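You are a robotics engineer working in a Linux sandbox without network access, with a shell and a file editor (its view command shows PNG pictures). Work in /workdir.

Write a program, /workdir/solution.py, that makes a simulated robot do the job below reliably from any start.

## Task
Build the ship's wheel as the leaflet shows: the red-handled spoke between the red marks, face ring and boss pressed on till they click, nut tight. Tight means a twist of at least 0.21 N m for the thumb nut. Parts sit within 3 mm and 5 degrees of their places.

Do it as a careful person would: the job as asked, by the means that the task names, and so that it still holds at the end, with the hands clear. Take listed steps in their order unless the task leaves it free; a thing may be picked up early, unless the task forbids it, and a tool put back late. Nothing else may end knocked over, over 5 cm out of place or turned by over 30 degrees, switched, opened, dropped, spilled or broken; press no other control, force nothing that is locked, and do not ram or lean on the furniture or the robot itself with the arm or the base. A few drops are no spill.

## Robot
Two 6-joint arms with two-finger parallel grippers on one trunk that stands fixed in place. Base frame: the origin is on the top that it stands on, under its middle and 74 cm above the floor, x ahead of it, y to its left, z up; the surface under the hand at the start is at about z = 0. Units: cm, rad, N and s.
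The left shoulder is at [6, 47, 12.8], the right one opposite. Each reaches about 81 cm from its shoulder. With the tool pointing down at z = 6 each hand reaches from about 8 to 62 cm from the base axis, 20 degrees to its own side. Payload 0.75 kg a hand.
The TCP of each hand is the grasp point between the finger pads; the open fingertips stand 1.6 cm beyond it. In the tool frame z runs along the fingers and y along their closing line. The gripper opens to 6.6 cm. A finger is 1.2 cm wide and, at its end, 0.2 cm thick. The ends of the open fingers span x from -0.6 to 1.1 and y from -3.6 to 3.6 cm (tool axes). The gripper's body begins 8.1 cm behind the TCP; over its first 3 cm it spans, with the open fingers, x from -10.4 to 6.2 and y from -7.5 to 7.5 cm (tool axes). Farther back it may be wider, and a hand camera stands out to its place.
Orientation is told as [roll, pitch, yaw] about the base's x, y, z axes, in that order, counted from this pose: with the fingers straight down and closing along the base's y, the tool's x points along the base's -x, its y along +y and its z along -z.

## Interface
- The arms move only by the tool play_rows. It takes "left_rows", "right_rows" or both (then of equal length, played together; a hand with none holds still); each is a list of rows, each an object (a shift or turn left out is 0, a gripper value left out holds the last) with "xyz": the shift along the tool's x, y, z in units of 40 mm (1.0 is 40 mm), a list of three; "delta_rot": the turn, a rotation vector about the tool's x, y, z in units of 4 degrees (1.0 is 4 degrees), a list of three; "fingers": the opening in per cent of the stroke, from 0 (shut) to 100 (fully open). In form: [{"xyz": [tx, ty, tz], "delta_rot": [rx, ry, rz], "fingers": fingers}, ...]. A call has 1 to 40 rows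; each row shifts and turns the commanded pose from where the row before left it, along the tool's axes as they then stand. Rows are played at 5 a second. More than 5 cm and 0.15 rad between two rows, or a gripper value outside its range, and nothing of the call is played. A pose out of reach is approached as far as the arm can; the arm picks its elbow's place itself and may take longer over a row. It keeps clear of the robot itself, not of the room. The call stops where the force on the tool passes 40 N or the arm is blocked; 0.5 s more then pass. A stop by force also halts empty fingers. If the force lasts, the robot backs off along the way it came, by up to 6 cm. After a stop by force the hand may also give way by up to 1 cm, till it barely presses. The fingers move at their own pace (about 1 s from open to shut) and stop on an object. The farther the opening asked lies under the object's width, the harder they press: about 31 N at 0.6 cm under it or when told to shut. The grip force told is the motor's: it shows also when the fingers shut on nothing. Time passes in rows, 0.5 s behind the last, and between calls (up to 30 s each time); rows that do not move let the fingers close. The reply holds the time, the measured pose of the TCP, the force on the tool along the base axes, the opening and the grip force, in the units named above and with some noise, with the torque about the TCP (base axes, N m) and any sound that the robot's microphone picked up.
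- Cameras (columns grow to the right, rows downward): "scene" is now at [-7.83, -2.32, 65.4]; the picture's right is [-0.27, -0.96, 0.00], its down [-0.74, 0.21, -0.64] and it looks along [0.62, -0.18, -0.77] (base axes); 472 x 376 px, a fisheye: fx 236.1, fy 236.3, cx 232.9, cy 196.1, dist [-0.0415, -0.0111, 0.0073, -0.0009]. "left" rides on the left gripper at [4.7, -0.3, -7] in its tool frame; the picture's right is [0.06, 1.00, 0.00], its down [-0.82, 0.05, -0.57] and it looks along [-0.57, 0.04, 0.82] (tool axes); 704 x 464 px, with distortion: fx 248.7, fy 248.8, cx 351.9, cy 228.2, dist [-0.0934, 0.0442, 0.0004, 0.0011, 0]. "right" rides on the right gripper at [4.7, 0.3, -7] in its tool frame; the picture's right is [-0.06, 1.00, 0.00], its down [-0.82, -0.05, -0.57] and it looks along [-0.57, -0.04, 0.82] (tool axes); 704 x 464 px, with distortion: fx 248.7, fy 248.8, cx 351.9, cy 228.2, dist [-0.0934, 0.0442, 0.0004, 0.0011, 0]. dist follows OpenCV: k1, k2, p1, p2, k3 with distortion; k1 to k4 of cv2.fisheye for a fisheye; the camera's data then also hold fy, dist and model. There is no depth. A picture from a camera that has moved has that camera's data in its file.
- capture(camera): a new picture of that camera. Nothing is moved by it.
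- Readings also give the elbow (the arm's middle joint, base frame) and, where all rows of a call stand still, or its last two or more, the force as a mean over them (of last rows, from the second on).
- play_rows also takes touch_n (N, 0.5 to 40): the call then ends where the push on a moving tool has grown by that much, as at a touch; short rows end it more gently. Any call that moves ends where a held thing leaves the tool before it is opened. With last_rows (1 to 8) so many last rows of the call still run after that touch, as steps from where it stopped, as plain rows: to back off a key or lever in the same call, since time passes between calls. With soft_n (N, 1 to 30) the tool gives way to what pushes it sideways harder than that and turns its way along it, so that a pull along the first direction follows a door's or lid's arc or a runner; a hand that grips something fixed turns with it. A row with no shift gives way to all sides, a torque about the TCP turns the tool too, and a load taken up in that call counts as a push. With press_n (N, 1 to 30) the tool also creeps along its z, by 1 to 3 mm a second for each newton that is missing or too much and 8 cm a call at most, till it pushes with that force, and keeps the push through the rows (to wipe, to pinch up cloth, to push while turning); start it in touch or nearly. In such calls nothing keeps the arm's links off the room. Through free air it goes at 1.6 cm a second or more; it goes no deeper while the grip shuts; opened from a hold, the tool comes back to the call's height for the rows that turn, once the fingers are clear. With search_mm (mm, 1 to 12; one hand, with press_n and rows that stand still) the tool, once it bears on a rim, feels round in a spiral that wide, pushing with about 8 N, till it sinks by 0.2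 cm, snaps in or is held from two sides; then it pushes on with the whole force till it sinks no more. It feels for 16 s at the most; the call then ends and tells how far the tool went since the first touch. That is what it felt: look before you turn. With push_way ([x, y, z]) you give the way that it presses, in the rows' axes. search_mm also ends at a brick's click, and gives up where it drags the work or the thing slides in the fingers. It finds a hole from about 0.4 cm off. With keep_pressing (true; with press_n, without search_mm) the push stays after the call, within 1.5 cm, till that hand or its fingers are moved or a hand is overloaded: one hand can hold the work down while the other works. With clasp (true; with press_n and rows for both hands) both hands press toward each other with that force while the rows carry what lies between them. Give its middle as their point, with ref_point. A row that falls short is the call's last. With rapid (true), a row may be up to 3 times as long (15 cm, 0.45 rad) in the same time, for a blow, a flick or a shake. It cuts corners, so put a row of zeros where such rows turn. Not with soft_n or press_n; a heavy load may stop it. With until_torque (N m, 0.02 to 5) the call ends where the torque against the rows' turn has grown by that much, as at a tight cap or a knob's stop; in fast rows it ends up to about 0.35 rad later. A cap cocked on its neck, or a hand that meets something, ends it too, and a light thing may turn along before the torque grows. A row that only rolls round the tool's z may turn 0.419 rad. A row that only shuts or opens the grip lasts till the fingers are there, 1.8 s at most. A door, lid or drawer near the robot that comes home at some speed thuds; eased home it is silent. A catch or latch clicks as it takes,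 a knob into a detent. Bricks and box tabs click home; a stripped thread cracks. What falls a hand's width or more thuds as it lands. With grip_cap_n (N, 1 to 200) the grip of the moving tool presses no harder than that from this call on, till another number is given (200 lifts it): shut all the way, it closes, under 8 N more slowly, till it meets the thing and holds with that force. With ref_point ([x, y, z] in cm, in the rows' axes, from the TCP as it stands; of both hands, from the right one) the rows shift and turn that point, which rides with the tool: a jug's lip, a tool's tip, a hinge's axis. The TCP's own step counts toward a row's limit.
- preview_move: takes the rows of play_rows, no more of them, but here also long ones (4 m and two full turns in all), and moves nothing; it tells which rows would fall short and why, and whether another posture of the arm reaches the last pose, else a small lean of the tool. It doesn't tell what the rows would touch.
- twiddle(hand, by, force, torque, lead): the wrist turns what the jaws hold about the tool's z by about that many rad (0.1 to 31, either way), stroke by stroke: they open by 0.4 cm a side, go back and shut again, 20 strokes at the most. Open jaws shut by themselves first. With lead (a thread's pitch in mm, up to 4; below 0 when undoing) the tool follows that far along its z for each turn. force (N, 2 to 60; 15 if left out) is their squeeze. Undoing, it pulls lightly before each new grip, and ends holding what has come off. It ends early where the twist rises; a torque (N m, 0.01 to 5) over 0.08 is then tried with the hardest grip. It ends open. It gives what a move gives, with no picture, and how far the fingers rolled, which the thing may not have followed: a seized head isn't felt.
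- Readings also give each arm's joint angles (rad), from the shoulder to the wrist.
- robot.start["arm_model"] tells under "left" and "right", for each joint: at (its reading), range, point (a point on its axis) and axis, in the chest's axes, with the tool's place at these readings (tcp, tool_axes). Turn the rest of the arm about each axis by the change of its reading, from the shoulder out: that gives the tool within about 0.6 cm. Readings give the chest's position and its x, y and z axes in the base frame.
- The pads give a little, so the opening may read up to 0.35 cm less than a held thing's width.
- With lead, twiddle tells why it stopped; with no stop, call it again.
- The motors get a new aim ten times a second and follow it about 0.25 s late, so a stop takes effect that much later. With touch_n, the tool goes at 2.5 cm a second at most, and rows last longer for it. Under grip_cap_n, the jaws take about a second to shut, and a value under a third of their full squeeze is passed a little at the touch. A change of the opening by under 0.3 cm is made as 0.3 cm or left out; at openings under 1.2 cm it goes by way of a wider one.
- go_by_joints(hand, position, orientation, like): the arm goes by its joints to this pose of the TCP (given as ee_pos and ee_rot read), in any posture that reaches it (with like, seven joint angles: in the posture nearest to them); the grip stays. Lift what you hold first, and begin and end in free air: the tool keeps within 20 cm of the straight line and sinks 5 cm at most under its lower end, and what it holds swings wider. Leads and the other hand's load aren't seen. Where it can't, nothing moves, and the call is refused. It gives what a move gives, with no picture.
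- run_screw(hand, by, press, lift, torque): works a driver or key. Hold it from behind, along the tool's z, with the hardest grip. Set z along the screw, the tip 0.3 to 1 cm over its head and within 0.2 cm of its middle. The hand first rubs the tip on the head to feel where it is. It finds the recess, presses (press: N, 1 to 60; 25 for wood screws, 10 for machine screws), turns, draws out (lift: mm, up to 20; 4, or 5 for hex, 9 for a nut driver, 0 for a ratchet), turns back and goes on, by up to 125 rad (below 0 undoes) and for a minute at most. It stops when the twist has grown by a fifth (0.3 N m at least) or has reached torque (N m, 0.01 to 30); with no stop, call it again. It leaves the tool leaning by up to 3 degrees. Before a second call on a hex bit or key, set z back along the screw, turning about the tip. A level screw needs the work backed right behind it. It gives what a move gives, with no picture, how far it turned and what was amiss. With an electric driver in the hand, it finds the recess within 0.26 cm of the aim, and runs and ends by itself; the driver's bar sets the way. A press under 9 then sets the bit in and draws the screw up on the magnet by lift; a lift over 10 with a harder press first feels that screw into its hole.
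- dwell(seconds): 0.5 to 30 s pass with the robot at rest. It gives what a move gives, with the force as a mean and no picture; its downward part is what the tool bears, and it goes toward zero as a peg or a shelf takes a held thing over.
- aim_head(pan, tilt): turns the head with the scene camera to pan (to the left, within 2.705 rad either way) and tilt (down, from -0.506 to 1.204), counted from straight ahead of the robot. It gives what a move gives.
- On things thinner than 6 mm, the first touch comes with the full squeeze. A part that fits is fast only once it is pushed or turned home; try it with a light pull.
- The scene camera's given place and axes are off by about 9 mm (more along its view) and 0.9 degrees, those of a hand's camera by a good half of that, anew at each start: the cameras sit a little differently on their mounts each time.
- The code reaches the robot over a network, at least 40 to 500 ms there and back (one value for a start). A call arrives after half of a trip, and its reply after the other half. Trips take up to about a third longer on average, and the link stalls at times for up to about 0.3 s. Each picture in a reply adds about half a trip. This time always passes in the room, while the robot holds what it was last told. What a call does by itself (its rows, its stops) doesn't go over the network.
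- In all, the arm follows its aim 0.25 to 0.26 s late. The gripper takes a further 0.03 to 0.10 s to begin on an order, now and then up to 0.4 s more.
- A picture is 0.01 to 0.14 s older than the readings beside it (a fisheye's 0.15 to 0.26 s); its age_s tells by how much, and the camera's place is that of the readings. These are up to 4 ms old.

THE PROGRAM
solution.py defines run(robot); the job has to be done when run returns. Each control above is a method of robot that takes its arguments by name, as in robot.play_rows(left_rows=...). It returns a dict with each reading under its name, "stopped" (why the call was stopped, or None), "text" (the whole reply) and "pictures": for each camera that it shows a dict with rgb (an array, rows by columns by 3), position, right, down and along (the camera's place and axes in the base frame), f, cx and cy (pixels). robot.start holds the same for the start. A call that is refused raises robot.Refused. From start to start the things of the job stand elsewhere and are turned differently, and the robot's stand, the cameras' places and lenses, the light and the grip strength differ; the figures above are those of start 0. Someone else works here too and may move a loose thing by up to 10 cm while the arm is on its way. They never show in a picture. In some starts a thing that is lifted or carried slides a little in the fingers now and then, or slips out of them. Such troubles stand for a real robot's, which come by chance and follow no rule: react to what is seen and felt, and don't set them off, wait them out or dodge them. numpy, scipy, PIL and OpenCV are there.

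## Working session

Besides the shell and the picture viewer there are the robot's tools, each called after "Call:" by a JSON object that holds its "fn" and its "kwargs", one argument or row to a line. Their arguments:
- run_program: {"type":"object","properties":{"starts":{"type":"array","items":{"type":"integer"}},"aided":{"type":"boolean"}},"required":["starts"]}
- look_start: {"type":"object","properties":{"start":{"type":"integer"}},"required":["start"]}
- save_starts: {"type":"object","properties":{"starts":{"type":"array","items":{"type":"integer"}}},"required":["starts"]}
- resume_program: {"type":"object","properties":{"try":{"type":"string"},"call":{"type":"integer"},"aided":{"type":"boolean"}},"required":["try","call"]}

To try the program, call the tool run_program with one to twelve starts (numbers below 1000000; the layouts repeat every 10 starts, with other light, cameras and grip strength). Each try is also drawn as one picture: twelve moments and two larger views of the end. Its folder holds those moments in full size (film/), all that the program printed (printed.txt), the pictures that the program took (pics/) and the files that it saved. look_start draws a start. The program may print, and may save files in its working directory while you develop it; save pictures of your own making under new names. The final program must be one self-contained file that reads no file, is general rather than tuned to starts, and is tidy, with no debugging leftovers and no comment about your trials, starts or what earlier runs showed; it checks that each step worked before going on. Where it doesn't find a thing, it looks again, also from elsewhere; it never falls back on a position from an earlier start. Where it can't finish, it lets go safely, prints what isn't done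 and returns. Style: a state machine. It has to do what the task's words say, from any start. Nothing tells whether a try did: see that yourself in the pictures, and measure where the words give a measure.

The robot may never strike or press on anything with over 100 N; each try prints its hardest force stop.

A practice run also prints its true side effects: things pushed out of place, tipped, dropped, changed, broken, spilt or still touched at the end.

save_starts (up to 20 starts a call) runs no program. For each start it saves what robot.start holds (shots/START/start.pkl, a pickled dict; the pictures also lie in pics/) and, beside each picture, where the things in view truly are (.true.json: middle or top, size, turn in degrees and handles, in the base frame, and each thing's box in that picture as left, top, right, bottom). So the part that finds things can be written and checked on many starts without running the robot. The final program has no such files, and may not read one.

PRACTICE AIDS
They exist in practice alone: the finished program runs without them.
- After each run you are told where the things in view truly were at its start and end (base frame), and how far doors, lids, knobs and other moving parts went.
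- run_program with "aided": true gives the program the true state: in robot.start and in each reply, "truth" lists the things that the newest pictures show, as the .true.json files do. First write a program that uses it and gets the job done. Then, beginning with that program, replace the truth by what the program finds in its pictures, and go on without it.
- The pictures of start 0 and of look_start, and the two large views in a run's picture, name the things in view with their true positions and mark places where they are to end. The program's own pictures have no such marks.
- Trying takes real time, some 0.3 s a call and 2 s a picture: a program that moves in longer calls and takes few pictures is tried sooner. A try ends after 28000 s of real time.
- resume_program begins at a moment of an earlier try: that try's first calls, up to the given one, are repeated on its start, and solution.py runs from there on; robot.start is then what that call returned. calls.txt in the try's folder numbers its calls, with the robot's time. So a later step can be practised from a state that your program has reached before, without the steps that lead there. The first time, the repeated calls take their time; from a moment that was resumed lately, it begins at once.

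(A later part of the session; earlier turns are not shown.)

```bash
cd /workdir; cat src/e_arm.py
```

```text
# ---------------------------------------------------------------- the arms

STILL = [{}] * 3


class Chain:
    """The kinematics of one arm."""
    LIVE = [0, 1, 3, 4, 5, 6]

    def __init__(self, model, chest):
        self.at, self.limits = np.array(model["at"])[self.LIVE], np.array(model["range"])[self.LIVE]
        self.points = np.array(model["point"])[self.LIVE] + chest
        self.axes = unit(np.array(model["axis"])[self.LIVE])
        self.twists = np.array([pose(np.cross(point, axis), crossing(axis)) - np.diag([0, 0, 0, 1])
                                for point, axis in zip(self.points, self.axes)])
        self.home = pose(model["tcp"] + chest, Rotation.from_matrix(np.array(model["tool_axes"]).T).as_matrix())

    def unfold(self, joints):
        """The tool's pose, and a point and the axis of each joint."""
        changes = (joints - self.at)[:, None, None]
        swings = np.eye(4) + np.sin(changes) * self.twists + (1 - np.cos(changes)) * self.twists @ self.twists
        links = np.array(list(accumulate(swings, np.matmul)))
        points, axes = (np.einsum("kij,kj->ki", links[:, :3, :3], vectors) for vectors in (self.points, self.axes))
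        return links[-1] @ self.home, points + links[:, :3, 3], axes

    def forward(self, joints):
        return self.unfold(joints)[0]

    def jacobian(self, joints):
        tool, points, axes = self.unfold(joints)
        return np.c_[np.cross(axes, tool[:3, 3] - points), axes].T

    def inverse(self, goal, seed):
        """The joint angles next to seed that give a pose; None where it is out of reach."""
        joints = np.array(seed, float)
        for _ in range(40):
            step = np.linalg.lstsq(self.jacobian(joints), difference(goal, self.forward(joints)), rcond=None)[0]
            joints += step * min(1, 0.4 / (np.abs(step).max() + 1e-9))
            if np.abs(step).max() < 1e-4:
                return joints
        return None


def finger_outline(opening):
    """The fingers' edges in the tool's frame, each running so that the finger lies on the side of its normal."""
    edges = []
    for side in (1, -1):
        y = opening / 2
        for start, end, count in (((0.811, y, 1.6), (-0.169, y, 1.6), 6), ((-0.169, y, 1.6), (-2.57, y + 0.666, -5), 24),
                                  ((1.433, y + 1.551, -1.5), (0.811, y + 0.197, 1.6), 20)):
            ends = np.array([start, end]) * [1, side, 1]
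            edges.append(line_edge(*ends[::side], count))
    return np.vstack(edges)


def finger_points(opening):
    """Points all over the fingers' last 4 cm, in the tool's frame and with a little room around them."""
    back, across, outward, side = np.meshgrid(np.arange(5), (0, 0.5, 1), (0, 0.5, 1), (1, -1))
    x = -0.3 - 0.36 * back + across * (1.25 + 0.56 * back)
    y = side * (opening / 2 + outward * (0.35 + 0.44 * back))
    return np.c_[x.ravel(), y.ravel(), 1.6 - back.ravel()]


class Arm:
    """One arm with its camera. Its goals and views are in true poses, as far as its calibration goes."""
    STROKE, WALL = 6.6, 60.0
    STIFFNESS = np.array([390.0, 280.0, 400.0, 120.0, 160.0, 40.0])
    SAG = np.array([0, 0.5, 0.22, 0.65, 0.33, 0]) / 1000
    FRICTION = np.array([3.3, 5.7, 3, 3.4, 3.8, 3.3]) / 1000
    LOAD_FRICTION = np.array([0, 0.33, 0.165, 0, 0, 0]) / 1000
    BODY = np.array([(-10.4, 0, -9), (6.2, 0, -8)] + [(x, y, -9) for x in (-3, 3) for y in (-7.5, 7.5)])
    HAND = np.vstack([BODY] + [[(x, y, -1), (1.3 * x, 1.3 * y, -6.5)] for x in (-3, 3) for y in (-6, 6)])

    def __init__(self, robot, side):
        self.robot, self.side = robot, side
        self.sign = 1 if side == "left" else -1
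        self.chain = Chain(robot.start["arm_model"][side], np.array(robot.start["chest position"]))
        sin, cos = np.sin(0.6127), np.cos(0.6127)
        self.given_mount = (pose(rotation=turn_z(-0.0602 * self.sign))
                            @ pose((4.75, 0, -7.027), [[0, -cos, -sin], [1, 0, 0], [0, -sin, cos]]))
        self.mount = self.finger_mount = self.given_mount
        self.offsets, self.heard = np.zeros(6), ""
        self.take(robot.start)
        self.upright = self.joints.copy()
        self.note_stop()

    @property
    def shoulder(self):
        return self.chain.points[1]

    @property
    def tool(self):
        return self.chain.forward(self.joints + self.offsets)

    def take(self, reply):
        self.reply = reply
        read = pose(reply[self.side + "_ee_pos"],
                    Rotation.from_euler("xyz", reply[self.side + "_ee_rot"]).as_matrix() @ DOWNWARD)
        angles = np.array(reply[self.side + "_joint angles"])[Chain.LIVE]
        solved = self.chain.inverse(read, angles)
        self.joints = angles if solved is None else solved
        self.opening = reply[self.side + "_opening"]
        self.heard += str(reply.get("heard") or "")

    # Seeing

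    def look(self):
        view = View(self.robot.capture(camera=self.side)["pictures"][self.side])
        view.joints, view.tool = self.joints, self.tool
        view.pose = view.tool @ self.mount
        for side in (1, -1):
            y = self.opening / 2
            corners = [(-2.57, y + 0.67, -5), (-0.17, y, 1.6), (0.81, y, 1.6), (0.81, y + 0.2, 1.6), (1.57, y + 1.86, -2.2),
                       (1.57, y + 5, -2.2), (1.57, y + 9, -2.2), (-2.57, y + 9, -5), (-2.57, y + 4, -5)]
            view.hide(view.project(carry(view.tool, np.array(corners) * [1, side, 1])))
        if DEBUG: DEBUG.view(self, view)  #DBG
        return view

    def calibrate_mount(self, views, openings):
        """Finds where the camera sits on the hand from the fingers' outline; gives the share of it that was found."""
        def placed(view, opening, change):
            view.pose = pose(self.given_mount[:3, 3] + change[:3], turn(change[3:]) @ self.given_mount[:3, :3])
            return view.place_edges(np.eye(4), finger_outline(opening))

        def contrast(change):
            pixels, normals = placed(views[0], openings[0], change)
            return (views[0].sample(pixels - 3 * normals, shade) - views[0].sample(pixels + 3 * normals, shade)).mean()

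        def misses(change):
            return np.concatenate([((placed(view, opening, change)[0] - targets) * normals).sum(1) * weights
                                   for view, opening, targets, normals, weights in matches])

        shade = cv2.GaussianBlur(np.clip(views[0].image.max(2), 50, 120), (0, 0), 2)
        steps = np.arange(-1.5, 1.51, 0.15)
        change = max((np.array([x, y, z, 0, 0, 0]) for x in steps for y in steps[3:-3] for z in steps[::2]), key=contrast)
        for reach in (6, 4, 3, 2):
            matches = []
            for view, opening in zip(views, openings):
                pixels, normals = placed(view, opening, change)
                targets, strength = view.find_edges(pixels, normals, reach, darker_ahead=True)
                matches.append((view, opening, targets, normals, np.sqrt(np.minimum(strength / 0.15, 1))))
            change = least_squares(lambda six: np.r_[misses(six), 0.3 * six / [0.5, 0.5, 0.5, 0.006, 0.006, 0.006]],
                                   change, loss="cauchy", f_scale=0.3 * reach).x
        share = np.mean(np.abs(misses(change)) < 0.7)
        self.mount = self.finger_mount = views[0].pose
        return share

    def calibrate_joints(self, sightings):
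        """Fits the joints' offsets to sightings (joint angles, pose in the camera) of the wheel, if these agree."""
        top = pose(WheelShape.TOP * UP)

        def misses(values):
            wheel = level((values[12], values[13], 0), values[14]) @ top
            mount = self.finger_mount @ nudge(values[6:12])
            return np.array([difference(self.chain.forward(joints + values[:6]) @ mount @ seen @ top, wheel)
                             for joints, seen in sightings])

        first = self.chain.forward(sightings[0][0] + self.offsets) @ self.mount @ sightings[0][1]
        doubt = [0.015, 0.015, 0.015, 0.05, 0.05, 0.05, 0.05, 0.05, 0.1, 0.003, 0.003, 0.003]
        values = least_squares(lambda values: np.r_[(misses(values) / np.repeat([0.07, 0.004], 3)).ravel(),
                                                    values[:12] / doubt],
                               np.r_[self.offsets, np.zeros(6), first[:2, 3], bearing(first[:, 0])], loss="soft_l1").x
        agree = (np.abs(misses(values)[:, :3]) < [0.4, 0.4, 0.9]).all() and np.abs(values[:3]).max() < 0.05
        if DEBUG: DEBUG.log("calibration", self.side, np.degrees(values[:6]), values[6:], misses(values).std(0))  #DBG
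        if agree:
            self.offsets, self.mount = values[:6], self.finger_mount @ nudge(values[6:12])
        return agree

    # Reach

    def solve(self, goal, margin=0.0):
        """The joint readings for a true pose of the tool, that far from the joints' limits and from a stretched arm."""
        joints = self.chain.inverse(goal, self.upright)
        if joints is None:
            return None
        joints = wrap(joints - self.offsets)
        room = np.r_[joints - self.chain.limits[:, 0], self.chain.limits[:, 1] - joints, joints[2] - 0.45, joints[4] - 0.05]
        return joints if room.min() > margin else None

    def crowding(self, joints):
        """By how much hand or elbow come nearer than they should to the arm's base, the trunk or the wall on the left."""
        tool, points, axes = self.chain.unfold(joints + self.offsets)
        hand, elbow_tip = carry(tool, self.HAND), points[2] - 0.2 * np.cross(axes[1], points[2] - self.shoulder)
        from_base = np.maximum(np.abs(hand - self.shoulder)[:, :2].max(1) - 9.3, hand[:, 2] - 10.5).min()
        from_wall = self.WALL - max(hand[:, 1].max(), elbow_tip[1] + 6 * abs(axes[1, 1]))
        return max(0, 1.5 - from_base, 9.5 - norm(hand[:, :2], axis=1).min(), 5 - 2 * from_wall)

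    def reach(self, goal):
        """The joint readings for a pose that the arm can work in, with the hand's body clear of the table; or None."""
        joints = self.solve(goal, 0.09)
        clear = joints is not None and self.crowding(joints) < 2.5 and carry(goal, self.BODY)[:, 2].min() > 6.5
        return joints if clear else None

    def over(self, frame, height):
        """The pose at that height over a frame, or as high over it as the arm reaches."""
        higher = (lifted(frame, reached) for reached in np.arange(height, frame[2, 3], -1.5))
        return next((one for one in higher if self.solve(one, 0.05) is not None), frame)

    def path_to(self, goals, step):
        """Joint readings along straight lines through the goals."""
        path = [self.joints]
        for goal in goals:
            first, last = path[-1], self.solve(goal)
            if last is None:
                raise Trouble(f"the {self.side} hand can't reach {goal[:3, 3].round()}")
            start = self.chain.forward(first + self.offsets)[:3, 3]
            count = int(max(norm(goal[:3, 3] - start) / step, np.abs(last - first).max() / 0.13)) + 1
            for share in np.arange(1, count + 1) / count:
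                between = first + share * (last - first) + self.offsets
                frame = pose(start + share * (goal[:3, 3] - start), self.chain.forward(between)[:3, :3])
                solved = self.chain.inverse(frame, between)
                path.append((between if solved is None else solved) - self.offsets)
        return path

    # The motors' aim

    def led(self, joints, ways=0):
        """The aim that holds the joints at these angles against their load, or brings them there those ways."""
        _, points, axes = self.chain.unfold(joints)
        levers = (np.cross(UP, points[5] - points) * axes).sum(1)
        return joints - self.SAG * levers + ways * (self.FRICTION + self.LOAD_FRICTION * np.abs(levers))

    def note_stop(self):
        """After a stop, the aim is only roughly known."""
        self.aim = self.chain.forward(self.led(self.joints))

    def rows_to(self, aims, least=1):
        """Rows that lead the aim through the given joint angles, at least so many for each."""
        rows = []
        for aim in map(self.chain.forward, aims):
            step = inv(self.aim) @ aim
            spin = turn_vector(step[:3, :3])
            count = max(least, int(max(norm(step[:3, 3]) / 4.8, norm(spin) / 0.145)) + 1)
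            rows += [{"xyz": (turn(-spin * i / count) @ step[:3, 3] / count / 4).tolist(),
                      "delta_rot": (np.degrees(spin) / count / 4).tolist()} for i in range(count)]
            self.aim = aim
        return rows

    def rows_to_push(self, force, count):
        """Rows that bring the tool's push on what it rests on to that many newtons, straight down."""
        give = self.chain.jacobian(self.joints)[:3].T @ (-force * UP) / 100 / self.STIFFNESS
        return self.rows_to([self.led(self.joints, np.clip(give / 0.01, -1, 1)) + give], count)

    def rows_to_roll(self, angle, step):
        """Rows that only roll the wrist, by about that step each."""
        count = int(abs(angle) / step) + 1
        self.aim = self.aim @ pose(rotation=turn_z(angle))
        return [{"delta_rot": [0, 0, np.degrees(angle) / count / 4]}] * count

    def aim_at(self, angles):
        """Sets the aim to near joint angles. Going by the joints does that exactly, while rows let it drift."""
        aim = self.chain.forward(angles)
        try:
            self.take(self.robot.go_by_joints(
                hand=self.side, position=aim[:3, 3].tolist(), like=np.insert(angles, 2, 0).tolist(),
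                orientation=Rotation.from_matrix(aim[:3, :3] @ DOWNWARD).as_euler("xyz").tolist()))
        except self.robot.Refused:
            play({self: self.rows_to([angles], 2)})
        self.aim = aim
        if self.reply["stopped"]:
            self.note_stop()
            raise Trouble(f"a move was stopped: {self.reply['stopped']}")

    # Moving

    def ease(self):
        """Stays where it is, and takes the push and the twist off what the tool touches."""
        self.aim_at(self.led(self.joints))

    def move(self, goal, step=3.0):
        """Goes to a near pose in exact, straight steps, once the motors have taken up the joints' friction.

        On the way down it ends where something holds the tool back.
        """
        path = self.path_to([goal], step)
        for joints, ahead in zip(path, path[1:2] + path[1:]):
            change = ahead - self.joints
            self.aim_at(self.led(joints, np.sign(change) * (np.abs(change) > 0.001)))
            if DEBUG: DEBUG.step(self, joints, change)  #DBG
            if (self.chain.forward(self.joints) - self.chain.forward(joints))[2, 3] > 0.5:
                break

    def settle(self, goal, tolerance):
        """Goes to a near pose and corrects what is left, going by the readings."""
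        for _ in range(3):
            if norm(difference(goal, self.tool)[:3]) > tolerance:
                self.move(goal)

    def rise(self, height):
        if self.tool[2, 3] < height - 1:
            self.move(self.over(self.tool, height))

    def travel(self, goal, height=11.0):
        """Goes to a pose at the given height; where the direct way is crowded, also by way of the open table."""
        self.rise(height)
        self.ease()
        over = self.over(goal, height)
        detour = [shifted(end, np.r_[(33, 36 * self.sign) - end[:2, 3], 0]) for end in (self.tool, over)]
        path = self.path_to([over], 3)
        around = self.path_to([frame for frame in detour if self.solve(frame) is not None] + [over], 3)
        if max(map(self.crowding, around)) + 0.5 < max(map(self.crowding, path)):
            path = around
        if DEBUG: DEBUG.path(self, path)  #DBG
        play({self: self.rows_to([self.led(joints) for joints in path[1:]])})
        self.move(goal)

    def set_opening(self, opening):
        play({self: [{"fingers": 100 * opening / self.STROKE}] * 2})

    def push(self, force):
        play({self: self.rows_to_push(force, 4) + STILL})


def play(rows, **options):
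    """Plays rows, given by arm. Tells whether the torque that was asked for ended them; any other stop is trouble."""
    for first in range(0, max(map(len, rows.values())), 40):
        reply = next(iter(rows)).robot.play_rows(
            **{arm.side + "_rows": rows[arm][first:first + 40] for arm in rows}, **options)
        stopped = reply["stopped"] or next((key for key in reply if "out of reach" in key), None)
        for arm in rows:
            arm.take(reply)
            if stopped:
                arm.note_stop()
        if stopped and "until_torque" in options and "torque" in stopped:
            return True
        if stopped:
            raise Trouble(f"a move was stopped: {stopped}")
    return False
```

```bash
cd /workdir; cat src/a_geometry.py src/c_models.py
```

```text
"""Builds the ship's wheel: spokes, face ring, hub plate, thumb nut and boss.

The parts are found by fitting models of their edges to the pictures. The same fits calibrate each
arm and its camera. A state machine takes the leaflet's steps in order and checks each of them.
Lengths are in cm, angles in rad; a pose is a 4 x 4 matrix, in the base frame unless named otherwise.
"""
from copy import copy
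from dataclasses import dataclass
from functools import cached_property
from itertools import accumulate, product

import cv2
import numpy as np
from numpy.linalg import inv, norm
from scipy.optimize import least_squares
from scipy.spatial.transform import Rotation

PI = np.pi
UP = np.array([0.0, 0.0, 1.0])
DOWNWARD = np.diag([-1.0, 1.0, -1.0])


class Trouble(Exception):
    """A step did not go as planned."""


class PartLost(Trouble):
    """The part to be taken is not where it was thought to be."""


class WheelLost(Trouble):
    """The wheel is not where it was."""


# ---------------------------------------------------------------- geometry

def pose(position=(0, 0, 0), rotation=np.eye(3)):
    result = np.eye(4)
    result[:3, :3], result[:3, 3] = rotation, position
    return result


def crossing(vector):
    """The matrix that takes the cross product with a vector."""
    x, y, z = vector
    return np.array([[0, -z, y], [z, 0, -x], [-y, x, 0]])


def turn(vector):
    angle = norm(vector) + 1e-12
    cross = crossing(vector) / angle
    return np.eye(3) + np.sin(angle) * cross + (1 - np.cos(angle)) * cross @ cross


def turn_z(angle):
    return turn([0, 0, angle])


def turn_vector(rotation):
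    return Rotation.from_matrix(rotation).as_rotvec()


def nudge(six):
    return pose(six[:3], turn(six[3:6]))


def shifted(frame, shift):
    return pose(shift) @ frame


def lifted(frame, height):
    return shifted(frame, max(0, height - frame[2, 3]) * UP)


def difference(goal, now):
    """Shift and turn, along the base axes, that lead from one pose to another."""
    return np.r_[goal[:3, 3] - now[:3, 3], turn_vector(goal[:3, :3] @ now[:3, :3].T)]


def offset(place, frame):
    """Shift and turn of a frame from a place, along the place's axes."""
    away = inv(place) @ frame
    return np.r_[away[:3, 3], turn_vector(away[:3, :3])]


def carry(frame, points):
    return np.asarray(points) @ frame[:3, :3].T + frame[:3, 3]


def unit(vectors):
    return vectors / np.maximum(norm(vectors, axis=-1, keepdims=True), 1e-9)


def heading(angle):
    return np.array([np.cos(angle), np.sin(angle), 0.0])


def bearing(vector):
    return np.arctan2(vector[1], vector[0])


def wrap(angle, period=2 * PI):
    return (angle + period / 2) % period - period / 2


def turn_between(start, end):
    axis = np.cross(start, end)
    return turn(unit(axis) * np.arctan2(norm(axis), np.dot(start, end)))


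def level(position, yaw=0.0):
    return pose(position, turn_z(yaw))


def levelled(frame):
    return level(frame[:3, 3], bearing(frame[:, 0]))


def tilt(frame):
    return np.arccos(np.clip(frame[2, 2], -1, 1))


def tool_axes(yaw, pitch=0.0):
    """Fingers down, the camera looking along yaw; a positive pitch makes it look more steeply down."""
    return turn_z(yaw) @ turn([0, pitch, 0]) @ DOWNWARD


def slopes(function, at, step=1e-4):
    value = function(at)
    return value, np.array([(function(at + step * e) - value) / step for e in np.eye(len(at))]).T


# ---------------------------------------------------------------- shapes

def line_edge(start, end, count):
    start, end = np.array(start, float), np.array(end, float)
    shares = np.arange(1, count + 1)[:, None] / (count + 1)
    return np.c_[start + shares * (end - start), np.tile(unit(end - start), (count, 1))]


def arc_edge(radius, height, count, start=0.0, end=2 * PI, middle=(0, 0)):
    angles = start + (end - start) * (np.arange(count) + 0.5) / count
    cos, sin = np.cos(angles), np.sin(angles)
    return np.c_[middle[0] + radius * cos, middle[1] + radius * sin, np.full(count, height), -sin, cos, 0 * cos]


def circle(radius, height, count=24):
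    return arc_edge(radius, height, count)[:, :3]


def moved(frame, outline):
    return np.c_[carry(frame, outline[:, :3]), outline[:, 3:] @ frame[:3, :3].T]


def unobstructed(outline, eye, filled, distances):
    """The part of an outline from which the way to the eye is free."""
    ways = outline[:, None, :3] + distances[:, None] * unit(eye - outline[:, :3])[:, None]
    return outline[~filled(ways).any(1)]


class Turned:
    """A shape turned about the z of its lathe frame, given by its section (radius, height).

    Its outline is made of its creases (circles), the given further edges and, where it is smooth, its silhouette.
    """
    CELL = 0.02

    def __init__(self, section, creases, spacing, smooth=False, further=(), lathe=np.eye(4)):
        self.section, self.lathe = np.array(section, float), lathe
        self.radius, self.height = self.section.max(0)
        self.fixed = np.vstack([arc_edge(r, z, max(12, int(2 * PI * r / spacing))) for r, z in creases] + list(further))
        solid = np.zeros((int(self.height / self.CELL) + 9, int(self.radius / self.CELL) + 9), np.uint8)
        both_sides = np.vstack([self.section, self.section[::-1] * [-1, 1]]) if smooth else self.section
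        cv2.fillPoly(solid, [(both_sides / self.CELL + [0, 4]).round().astype(np.int32)], 1)
        self.solid = cv2.erode(solid, np.ones((5, 5), np.uint8)).astype(bool)
        self.skin = np.zeros((0, 4))
        for start, end in zip(self.section[:-1], self.section[1:]):
            if smooth and end[1] > start[1]:
                count = max(1, round(norm(end - start) / spacing))
                places = start + (np.arange(count)[:, None] + 0.5) / count * (end - start)
                normals = np.tile(unit(end - start)[::-1] * [1, -1], (count, 1))
                self.skin = np.vstack([self.skin, np.c_[places, normals]])

    def filled(self, points):
        points = carry(inv(self.lathe), points)
        rows = np.clip(points[..., 2] / self.CELL + 4.5, 0, len(self.solid) - 1)
        columns = np.minimum(np.hypot(points[..., 0], points[..., 1]) / self.CELL + 0.5, self.solid.shape[1] - 1)
        return self.solid[rows.astype(int), columns.astype(int)]

    def outline(self, eye):
        edges, spot = [self.fixed], carry(inv(self.lathe), eye)
        r, z, outward, upward = self.skin.T
        cosine = (r + upward / outward * (z - spot[2])) / max(norm(spot[:2]), 1e-6)
        for side in (1, -1):
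            angles = bearing(spot) + side * np.arccos(np.clip(cosine, -1, 1))
            points = np.c_[r * np.cos(angles), r * np.sin(angles), z]
            normals = np.c_[outward * np.cos(angles), outward * np.sin(angles), upward]
            edges.append(np.c_[points, unit(np.cross(normals, spot - points))][np.abs(cosine) < 1])
        return unobstructed(moved(self.lathe, np.vstack(edges)), eye, self.filled, np.geomspace(0.08, 3, 16))


class Dome(Turned):
    """A convex turned shape without creases: its outline is its silhouette."""

    def __init__(self, section):
        super().__init__(section, section[1:2], 0.2, smooth=True)
        self.cloud = np.vstack([circle(r, z, 48) for r, z in section])

    def outline(self, eye):
        towards = unit(self.cloud.mean(0) - eye)
        outward = circle(1, 0, 64) @ turn_between(-UP, towards).T
        rays = (self.cloud - eye) / ((self.cloud - eye) @ towards)[:, None]
        return np.c_[self.cloud[(rays @ outward.T).argmax(0)], np.cross(outward, towards)]


class WheelShape:
    """The wheel back and the parts (shape, place) that are on it; x runs along the slot between the red marks.

    The edges of the parts that centre themselves count as the wheel's. The spokes have play, so they only hide edges.
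    """
    OUTER, INNER, HUB, POST, BASE, SLOT = 9.6, 7.43, 3.0, 1.2, 10.0, 0.65
    TOP, SLOT_FLOOR, FLOOR, STUD_TOP, PIN_TOP, PIN_CIRCLE = 3.25, 2.07, 1.13, 6.0, 4.1, 8.52
    PITCH = PI / 4
    PIN = Turned([(0, 0), (0.285, 0), (0.285, 0.7), (0.2, 0.85), (0, 0.85)], [(0.285, 0)], 0.15, smooth=True)
    STUD = Turned([(0, 0), (0.4, 0), (0.4, 2.55), (0.3, 2.7), (0, 2.7)], [(0.4, 0), (0.3, 2.7)], 0.2, smooth=True)

    def __init__(self, parts=()):
        half = self.PITCH / 2
        edges = [arc_edge(self.INNER, self.FLOOR, 10, -half, half), arc_edge(self.HUB, self.FLOOR, 4, -half, half),
                 arc_edge(self.HUB, self.TOP, 3, half - 0.1, half + 0.1),
                 arc_edge(self.HUB, self.SLOT_FLOOR, 3, -0.15, 0.15),
                 arc_edge(self.POST, self.TOP + 0.07, 3, -half, half), arc_edge(self.BASE, -0.1, 5, -half, half)]
        for radius in () if any(shape is RING_SHAPE for shape, _ in parts) else (self.OUTER, self.INNER):
            gap = np.arcsin((self.SLOT + 0.15) / radius)
            edges += [arc_edge(radius, self.TOP, 12, gap, self.PITCH - gap),
                      arc_edge(radius, self.SLOT_FLOOR, 2, -0.04, 0.04)]
        for y in (self.SLOT, -self.SLOT):
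            edges += [line_edge((self.INNER, y, self.TOP), (self.OUTER, y, self.TOP), 7),
                      line_edge((self.INNER, y, self.SLOT_FLOOR), (self.OUTER, y, self.SLOT_FLOOR), 4),
                      line_edge((1.6, y, self.TOP), (self.HUB - 0.1, y, self.TOP), 4)]
        self.fixed = np.vstack([moved(level((0, 0, 0), k * self.PITCH), np.vstack(edges)) for k in range(8)])
        pins = [self.PIN_CIRCLE * heading(half + k * PI / 2) + self.TOP * UP for k in range(4)]
        self.pieces = [(self.PIN, pose(pin)) for pin in pins] + [(self.STUD, pose((0, 0, 3.3)))]
        self.pieces += [(shape, place) for shape, place in parts if shape is not SPOKE_SHAPE]
        self.spokes = [(shape, place) for shape, place in parts if shape is SPOKE_SHAPE]
        self.recent = (np.full(3, np.inf), None)

    def filled(self, points):
        radius = np.hypot(points[..., 0], points[..., 1])
        aside = np.abs(radius * np.sin(wrap(np.arctan2(points[..., 1], points[..., 0]), self.PITCH)))
        raised = (radius < self.HUB - 0.03) | ((radius > self.INNER + 0.03) & (radius < self.OUTER - 0.03))
        slotted = (aside < self.SLOT + 0.03) & (radius > self.POST - 0.03)
        floor = np.where(radius < self.BASE - 0.03, self.FLOOR, -1)
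        result = points[..., 2] < np.where(raised, np.where(slotted, self.SLOT_FLOOR, self.TOP), floor)
        for shape, place in self.pieces + self.spokes:
            result |= shape.filled(carry(inv(place), points))
        return result

    def outline(self, eye):
        if norm(eye - self.recent[0]) > 0.3:
            edges = [moved(place, shape.outline(carry(inv(place), eye))[::3 if shape in (PLATE_SHAPE, NUT_SHAPE) else 1])
                     for shape, place in self.pieces]
            distances = np.r_[0.1, 0.2, np.arange(0.35, 6, 0.3)]
            self.recent = (eye, unobstructed(np.vstack([self.fixed] + edges), eye, self.filled, distances))
        return self.recent[1]


EYELETS = [WheelShape.PIN_CIRCLE * heading(k * PI / 2) + 1.27 * UP for k in range(4)]
SPOKE_SHAPE = Turned(
    [(0, 0), (0.54, 0), (0.56, 1.95), (0.72, 2.23), (0.71, 2.46), (0.51, 2.79), (0.6, 3.34), (0.72, 4.03),
     (0.58, 4.86), (0.51, 5.35), (0.73, 5.68), (0.72, 5.81), (0.55, 6.09), (0.56, 8.75), (0.73, 8.75), (0.73, 9.11),
     (0.45, 9.55), (0.57, 10.34), (0.68, 11.31), (0.73, 12.06), (0.64, 12.8), (0.36, 13.26), (0, 13.26)],
    [(0.54, 0), (0.73, 8.75), (0.36, 13.26)], 0.15, smooth=True, lathe=pose((-4.03, 0, 0), turn([0, PI / 2, 0])))
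RING_SHAPE = Turned(
    [(7.4, 0), (9.6, 0), (9.6, 0.9), (9.3, 1.2), (7.7, 1.2), (7.4, 0.9), (7.4, 0)],
    [(9.6, 0), (7.4, 0), (9.6, 0.9), (7.4, 0.9), (9.3, 1.2), (7.7, 1.2)], 0.6,
    further=[arc_edge(radius, eyelet[2], 10, middle=eyelet) for eyelet in EYELETS for radius in (0.335, 0.575)])
PLATE_SHAPE = Turned([(0.445, 0), (2.8, 0), (2.8, 0.78), (2.6, 1), (0.445, 1), (0.445, 0)],
                     [(2.8, 0), (2.8, 0.78), (2.6, 1), (0.445, 1), (0.445, 0)], 0.15)
NUT_SHAPE = Turned([(0.4, 0), (1.48, 0), (1.48, 1), (0.4, 1), (0.4, 0)],
                   [(1.48, 0), (1.48, 1), (0.4, 1), (0.4, 0)], 0.12)
BOSS_SHAPE = Dome([(0, 0), (1.31, 0), (1.31, 0.92), (1.15, 1.26), (0.905, 1.51), (0.46, 1.665), (0, 1.715)])
```

```bash
cd /workdir; cat src/b_view.py; cat dev/lib.py; cat build.py
```

```text
# ---------------------------------------------------------------- colours

def tints(colours):
    """The logarithms of red over green and of green over blue."""
    logs = np.log(colours + 12)
    return logs[..., 0] - logs[..., 1], logs[..., 1] - logs[..., 2]


def is_glaring(colours):
    return colours[..., 0] > 240


def is_red(colours):
    red, yellow = tints(colours)
    return red - yellow > np.where(is_glaring(colours), 0.15, np.where(red > 0.5, 0.45, np.inf))


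def is_dark_wood(colours):
    return tints(colours)[0] > 0.17


def is_spoke_wood(colours):
    """Redder than the pale wood of the rack or, in a glare, yellower."""
    red, yellow = tints(colours)
    return ((red > 0.33) | (is_glaring(colours) & (yellow > 0.34))) & ~is_red(colours)


def is_blue(colours):
    return tints(colours)[1] < -0.1


def is_brass(colours):
    return (tints(colours)[1] > 0.42) | is_glaring(colours)


def is_grey(colours):
    return np.hypot(*tints(colours)) < 0.25


def without_cast(image):
    """Takes the camera's colour cast out of a picture, going by what is nearly grey in it."""
    colours = image[::4, ::4].reshape(-1, 3)
    grey = colours[is_grey(colours) & (colours.min(1) > 70) & (colours.max(1) < 240)]
    return image * np.median(grey[:, :1] / grey, axis=0) if len(grey) > 100 else image


# ---------------------------------------------------------------- pictures

class View:
    """A picture with its lens, its camera's pose and a mask of what is hidden in it."""

    def __init__(self, picture):
        self.image = without_cast(cv2.GaussianBlur(picture["rgb"].astype(np.float32), (0, 0), 0.7))
        self.size = np.array(self.image.shape[1::-1])
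        self.focus = np.array([picture["f"], picture.get("fy", picture["f"])])
        self.centre = np.array([picture["cx"], picture["cy"]])
        self.dist = np.array(picture.get("dist", np.zeros(5)), float)
        self.fisheye = picture.get("model") == "fisheye"
        axes = np.array([picture["right"], picture["down"], picture["along"]]).T
        self.pose = pose(picture["position"], Rotation.from_matrix(axes).as_matrix())
        self.hidden = np.zeros(self.image.shape[:2], np.uint8)
        self.tool = None

    @property
    def eye(self):
        return self.pose[:3, 3]

    @cached_property
    def edges(self):
        return edge_maps(self.image)

    def project(self, points):
        local = (points - self.eye) @ self.pose[:3, :3]
        flat = np.clip(local[..., :2] / np.maximum(local[..., 2:], 0.05), -8, 8)
        r2, k = (flat ** 2).sum(-1, keepdims=True), self.dist
        if self.fisheye:
            radius = np.sqrt(r2) + 1e-9
            angle = np.arctan(radius)
            bent = flat * angle * np.polyval([k[3], k[2], k[1], k[0], 1], angle ** 2) / radius
        else:
            x, y = flat[..., :1], flat[..., 1:]
            bent = flat * (1 + r2 * (k[0] + r2 * (k[1] + r2 * k[4])))
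            bent += np.concatenate([2 * k[2] * x * y + k[3] * (r2 + 2 * x * x),
                                    2 * k[3] * x * y + k[2] * (r2 + 2 * y * y)], -1)
        return bent * self.focus + self.centre

    def ray(self, pixel):
        """The direction in which a pixel looks."""
        flat = ((np.asarray(pixel, float) - self.centre) / self.focus).reshape(1, 1, 2)
        if self.fisheye:
            flat = cv2.fisheye.undistortPoints(flat, np.eye(3), self.dist)
        else:
            flat = cv2.undistortPointsIter(flat, np.eye(3), self.dist, None, None, (3, 30, 1e-8))
        return self.pose[:3, :3] @ unit(np.r_[flat.ravel(), 1])

    def sample(self, pixels, image=None):
        grid = np.clip(pixels, -9, 9999).reshape(len(pixels), -1, 2).astype(np.float32)
        values = cv2.remap(self.image if image is None else image, grid, None, cv2.INTER_LINEAR,
                           borderMode=cv2.BORDER_REPLICATE)
        return values.reshape(pixels.shape[:-1] + values.shape[2:])

    def shows(self, pixels):
        inside = np.all((pixels > 2) & (pixels < self.size - 3), -1)
        return inside & (self.sample(pixels, self.hidden) == 0)

    def colours(self, points):
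        """The colours at those of the points that are in sight."""
        pixels = self.project(np.reshape(points, (-1, 3)))
        return self.sample(pixels)[self.shows(pixels)]

    def hide(self, pixels, margin=3):
        corners = np.clip(pixels, -5000, 5000).round().astype(np.int32)
        cv2.fillPoly(self.hidden, [corners], 255)
        cv2.polylines(self.hidden, [corners], True, 255, 2 * margin + 1)

    def without(self, shape, frame):
        """The view with a turned shape masked, so that its edges are not taken for those of another."""
        masked, count = copy(self), 48 if shape.radius > 5 else 16
        masked.hidden = self.hidden.copy()
        circles = [self.project(carry(frame @ shape.lathe, circle(r, z, count))) for r, z in shape.section]
        for one, other in zip(circles[:-1], circles[1:]):
            for i in range(count):
                masked.hide(np.array([one[i - 1], one[i], other[i], other[i - 1]]), 2)
        return masked

    def laid_onto(self, frame, half, cell):
        """The picture laid onto the x-y plane of a frame: colours, what is in sight, and the cells' places there."""
        steps = np.arange(-half, half + cell / 2, cell)
        places = np.stack([*np.meshgrid(steps, steps), np.zeros((len(steps),) * 2)], -1)
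        pixels = self.project(carry(frame, places))
        return self.sample(pixels), self.shows(pixels), places

    def place_edges(self, frame, outline):
        """Pixels and normals of an outline (rows of point and tangent) that stands at frame."""
        pixels = self.project(carry(frame, outline[:, :3]))
        along = unit(self.project(carry(frame, outline[:, :3] + 0.01 * outline[:, 3:])) - pixels)
        return pixels, along[:, ::-1] * [1, -1]

    def find_edges(self, pixels, normals, reach, darker_ahead=False):
        """The likeliest edge on each normal: its pixel and its contrast."""
        steps = np.arange(-reach - 1.5, reach + 1.6, 0.5)
        line = pixels[:, None] + steps[:, None] * normals[:, None]
        beside = 1.2 * normals[:, None, ::-1] * [1, -1]
        colour = (self.sample(line - beside) + self.sample(line) + self.sample(line + beside)) / 3
        change = (colour[:, 3:-1] - colour[:, 1:-3] + colour[:, 4:] - colour[:, :-4]) / 3
        steps = steps[2:-2]
        strength = np.sqrt((change ** 2).mean(-1) + 3 * change.var(-1))
        if darker_ahead:
            strength *= change.sum(-1) < 0
        contrast = strength / (colour[:, 2:-2].mean(-1) + 30)
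        peaks = (strength[:, 1:-1] >= strength[:, 2:]) & (strength[:, 1:-1] > strength[:, :-2])
        score = peaks * np.sqrt(contrast[:, 1:-1]) * np.exp(-0.75 * (steps[1:-1] / reach) ** 2)
        each, best = np.arange(len(pixels)), score.argmax(1) + 1
        before, top, after = (strength[each, best + i] for i in (-1, 0, 1))
        shift = steps[best] + 0.5 * np.clip(0.5 * (before - after) / np.minimum(before - 2 * top + after, -1e-6),
                                            -0.5, 0.5)
        return pixels + shift[:, None] * normals, contrast[each, best] * (score.max(1) > 0)


class Fit:
    """A model's pose in a picture, the share of its outline found there, and the count of points in sight."""

    def __init__(self, frame, quality=0.0, count=0):
        self.pose, self.quality, self.count = frame, quality, count

    def good(self, quality=0.6, count=25):
        return self.quality >= quality and self.count >= count

    def merit(self):
        return self.quality * np.sqrt(self.count)


def edge_weights(contrast, misses, reach):
    return np.minimum(contrast / 0.08, 1) * (contrast > 0.015) / (1 + (misses / (0.3 * reach)) ** 2) ** 2


def fit_outline(view, model, guess, spread, reaches=(7, 5, 3, 2, 2)):
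    """Moves a model onto the picture's edges. spread is the doubt of the guess, along its own axes."""
    frame, firmness = guess, 1 / np.asarray(spread, float) ** 2
    for reach in reaches:
        outline = model.outline(carry(inv(frame), view.eye))
        pixels, normals = view.place_edges(frame, outline)
        seen = view.shows(pixels)
        if seen.sum() < 8:
            return Fit(guess)
        points, normals = outline[seen, :3], normals[seen]
        targets, contrast = view.find_edges(pixels[seen], normals, reach)
        for _ in range(3):
            misses, by_shift = slopes(
                lambda shift: ((view.project(carry(frame, points + shift)) - targets) * normals).sum(1), np.zeros(3))
            slope = np.c_[by_shift, np.cross(points, by_shift)]
            weights = edge_weights(contrast, misses, reach)
            frame = frame @ nudge(-np.linalg.solve(slope.T @ (slope * weights[:, None]) + np.diag(firmness),
                                                   slope.T @ (weights * misses) + firmness * offset(guess, frame)))
    found = (np.abs(misses) < 0.9) & (contrast > 0.02)
    if DEBUG: DEBUG.fit(view, frame, points, found, type(model).__name__)  #DBG
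    return Fit(frame, found.mean(), len(found))


def edge_maps(image):
    """For each of eight directions, how clearly an edge with that normal passes each pixel (about 0 to 1)."""
    level = np.log(cv2.GaussianBlur(image, (0, 0), 0.8) + 25)
    gx, gy = cv2.Sobel(level, -1, 1, 0) / 8, cv2.Sobel(level, -1, 0, 1) / 8
    xx, xy, yy = (4 * (a * b).mean(2) - 3 * a.mean(2) * b.mean(2) for a, b in ((gx, gx), (gx, gy), (gy, gy)))
    across = [np.minimum(np.sqrt(np.abs(c * c * xx + 2 * c * s * xy + s * s * yy)) / 0.06, 1).astype(np.float32)
              for c, s, _ in map(heading, np.arange(8) * PI / 8)]
    return np.array([cv2.GaussianBlur(across[i] - 0.7 * across[(i + 4) % 8], (0, 0), 1.3) for i in range(8)])


def direction_bins(normals):
    return np.round(bearing(normals.T) / PI * 8).astype(int) % 8


def search_outline(view, model, guesses, reach, keep=1):
    """Slides each guess across the picture by up to reach pixels; gives those that meet the most edges."""
    maps = np.pad(view.edges * (view.hidden == 0), ((0, 0), (reach, reach), (reach, reach)))
    results = []
    for guess in guesses:
        outline = model.outline(carry(inv(guess), view.eye))
        pixels, normals = view.place_edges(guess, outline[::1 + len(outline) // 250])
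        seen = np.all((pixels > 0) & (pixels < view.size - 1), -1)
        if seen.sum() < 8:
            continue
        score = sum(maps[b, y:y + 2 * reach + 1:2, x:x + 2 * reach + 1:2]
                    for b, (x, y) in zip(direction_bins(normals[seen]), pixels[seen].round().astype(int)))
        row, column = np.unravel_index(score.argmax(), score.shape)
        middle = pixels[seen].mean(0)
        start, end = view.ray(middle), view.ray(middle + [2 * column - reach, 2 * row - reach])
        swung = pose(view.eye, turn_between(start, end)) @ pose(-view.eye) @ guess
        results.append((score.max() / len(pixels), pose(swung[:3, 3], guess[:3, :3])))
    return [frame for _, frame in sorted(results, key=lambda result: -result[0])[:keep]]


def best_fit(view, model, guesses, spread, reach, keep=3):
    """Searches about the guesses, then fits the most promising of them."""
    fits = [fit_outline(view, model, frame, spread, (4, 3, 2, 2))
            for frame in search_outline(view, model, guesses, reach, keep)]
    return max(fits, key=Fit.merit, default=Fit(guesses[0]))
import glob, pickle, time
text=''.join(open(f).read() for f in sorted(glob.glob('/workdir/src/*.py')))
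exec(compile(text,'src','exec'))
np.set_printoptions(precision=2, suppress=True, linewidth=200)
class _D:
    def fit(s, view, frame, points, found, name):
        if hasattr(view,'fits'): view.fits.append((name, frame, view.project(carry(frame, points)), found))
    def log(s,*a): print(*a)
DEBUG=_D()
def load(run,n):
    run=glob.glob(f'/workdir/runs/{run.replace("_","_start")}')[0]
    d=pickle.load(open(f'{run}/v/{n:03d}.pkl','rb')); d['rgb']=cv2.imread(f'{run}/v/{n:03d}.jpg')[...,::-1]
    v=View(d); v.pose=d['pose']; v.tool=d['tool']; v.hidden=cv2.imdecode(d['hidden'],0); v.fits=[]; v.truth=d['truth']; v.old=d['fits']; v.rgb=d['rgb']; v.opening=d['opening']; v.side=d['side']
    return v
def draw(v, items, S=1, crop=None):
    im=cv2.resize(np.ascontiguousarray(v.rgb[...,::-1]),None,fx=S,fy=S,interpolation=cv2.INTER_CUBIC)
    for shape,frame in items:
        o=shape.outline(carry(inv(frame),v.eye))
        for p in v.project(carry(frame,o[:,:3])): cv2.circle(im,tuple((((p+.5)*S-.5)*16).astype(int)),10,(0,255,0),-1,cv2.LINE_AA,4)
    if crop is not None:
        x,y,h=(np.array(crop)*S).astype(int); im=np.pad(im,((h,h),(h,h),(0,0)))[y:y+2*h,x:x+2*h]
    return im
def tile(ims,c):
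    H=max(i.shape[0] for i in ims); W=max(i.shape[1] for i in ims); M=np.zeros(((len(ims)+c-1)//c*H,c*W,3),np.uint8)
    for k,i in enumerate(ims): M[k//c*H:k//c*H+i.shape[0],k%c*W:k%c*W+i.shape[1]]=i
    cv2.imwrite('/workdir/tmp/m.png',M)
def true_spokes(v):
    return [(t['name'],level(np.array(t['centre'])-2.55*heading(np.radians(t['yaw']+90)),np.radians(t['yaw']+90))) for t in v.truth if 'spoke' in t['name']]
import re
def logged(run,what,part=''):
    out=[]; state=''
    for l in open(glob.glob('/workdir/runs/'+run.replace('_','_start'))[0]+'/log.txt'):
        m=re.match(r'\[\d+ \d+ v(\d+)\] (.*)',l)
        if not m: continue
        if m[2].startswith('== '): state=m[2]
        if m[2].startswith(what) and part in state: out.append(int(m[1]))
    return sorted(set(out))
class Plot:
    C=dict(r=(0,0,255),m=(255,0,255),b=(255,0,0),g=(0,160,0),k=(0,0,0),c=(200,200,0),y=(0,170,255))
    def __init__(s,title,xr,yr,step=.1,W=440):
        s.im=np.full((W,W,3),255,np.uint8); s.xr,s.yr,s.W=xr,yr,W
        for x in np.arange(np.ceil(xr[0]/step)*step,xr[1],step): cv2.line(s.im,s.p(x,yr[0]),s.p(x,yr[1]),(220,220,220)); cv2.putText(s.im,'%.1f'%x,(s.p(x,0)[0]-8,W-3),0,.33,0)
        for y in np.arange(np.ceil(yr[0]/step)*step,yr[1],step): cv2.line(s.im,s.p(xr[0],y),s.p(xr[1],y),(220,220,220)); cv2.putText(s.im,'%.1f'%y,(0,s.p(0,y)[1]),0,.33,0)
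        cv2.putText(s.im,title,(40,14),0,.5,0)
    def p(s,x,y): return int((x-s.xr[0])/(s.xr[1]-s.xr[0])*s.W), int(s.W-(y-s.yr[0])/(s.yr[1]-s.yr[0])*s.W)
    def plot(s,x,y,mk='o',color='k',ms=3):
        if np.isfinite(x+y): cv2.circle(s.im,s.p(x,y),2,s.C[color],-1) if mk=='o' else cv2.drawMarker(s.im,s.p(x,y),s.C[color],{'s':3,'^':5,'x':1}[mk],6)
"""build.py [dev file ...]: with files, a practice build; without, the final one."""
import sys, glob, re
text = ''.join(open(f).read() for f in sorted(glob.glob('/workdir/src/*.py')))
if len(sys.argv) > 1:
    text += '\n\n' + open('/workdir/dev/debug.py').read()
    for f in sys.argv[1:]: text += '\n\n' + open('/workdir/dev/' + f).read()
else:
    text = ''.join(l for l in text.splitlines(True) if not l.rstrip().endswith('#DBG'))
    assert 'DEBUG' not in text
compile(text, 'solution.py', 'exec')
open('/workdir/solution.py', 'w').write(text)
print(len(text.splitlines()), 'lines')
```

```bash
cd /workdir; python3 build.py; awk 'length>125' solution.py | wc -l; grep -n "DEBUG\|DBG" solution.py | head; cp solution.py tmp/final_v7.py
```

```text
1791 lines
1
```

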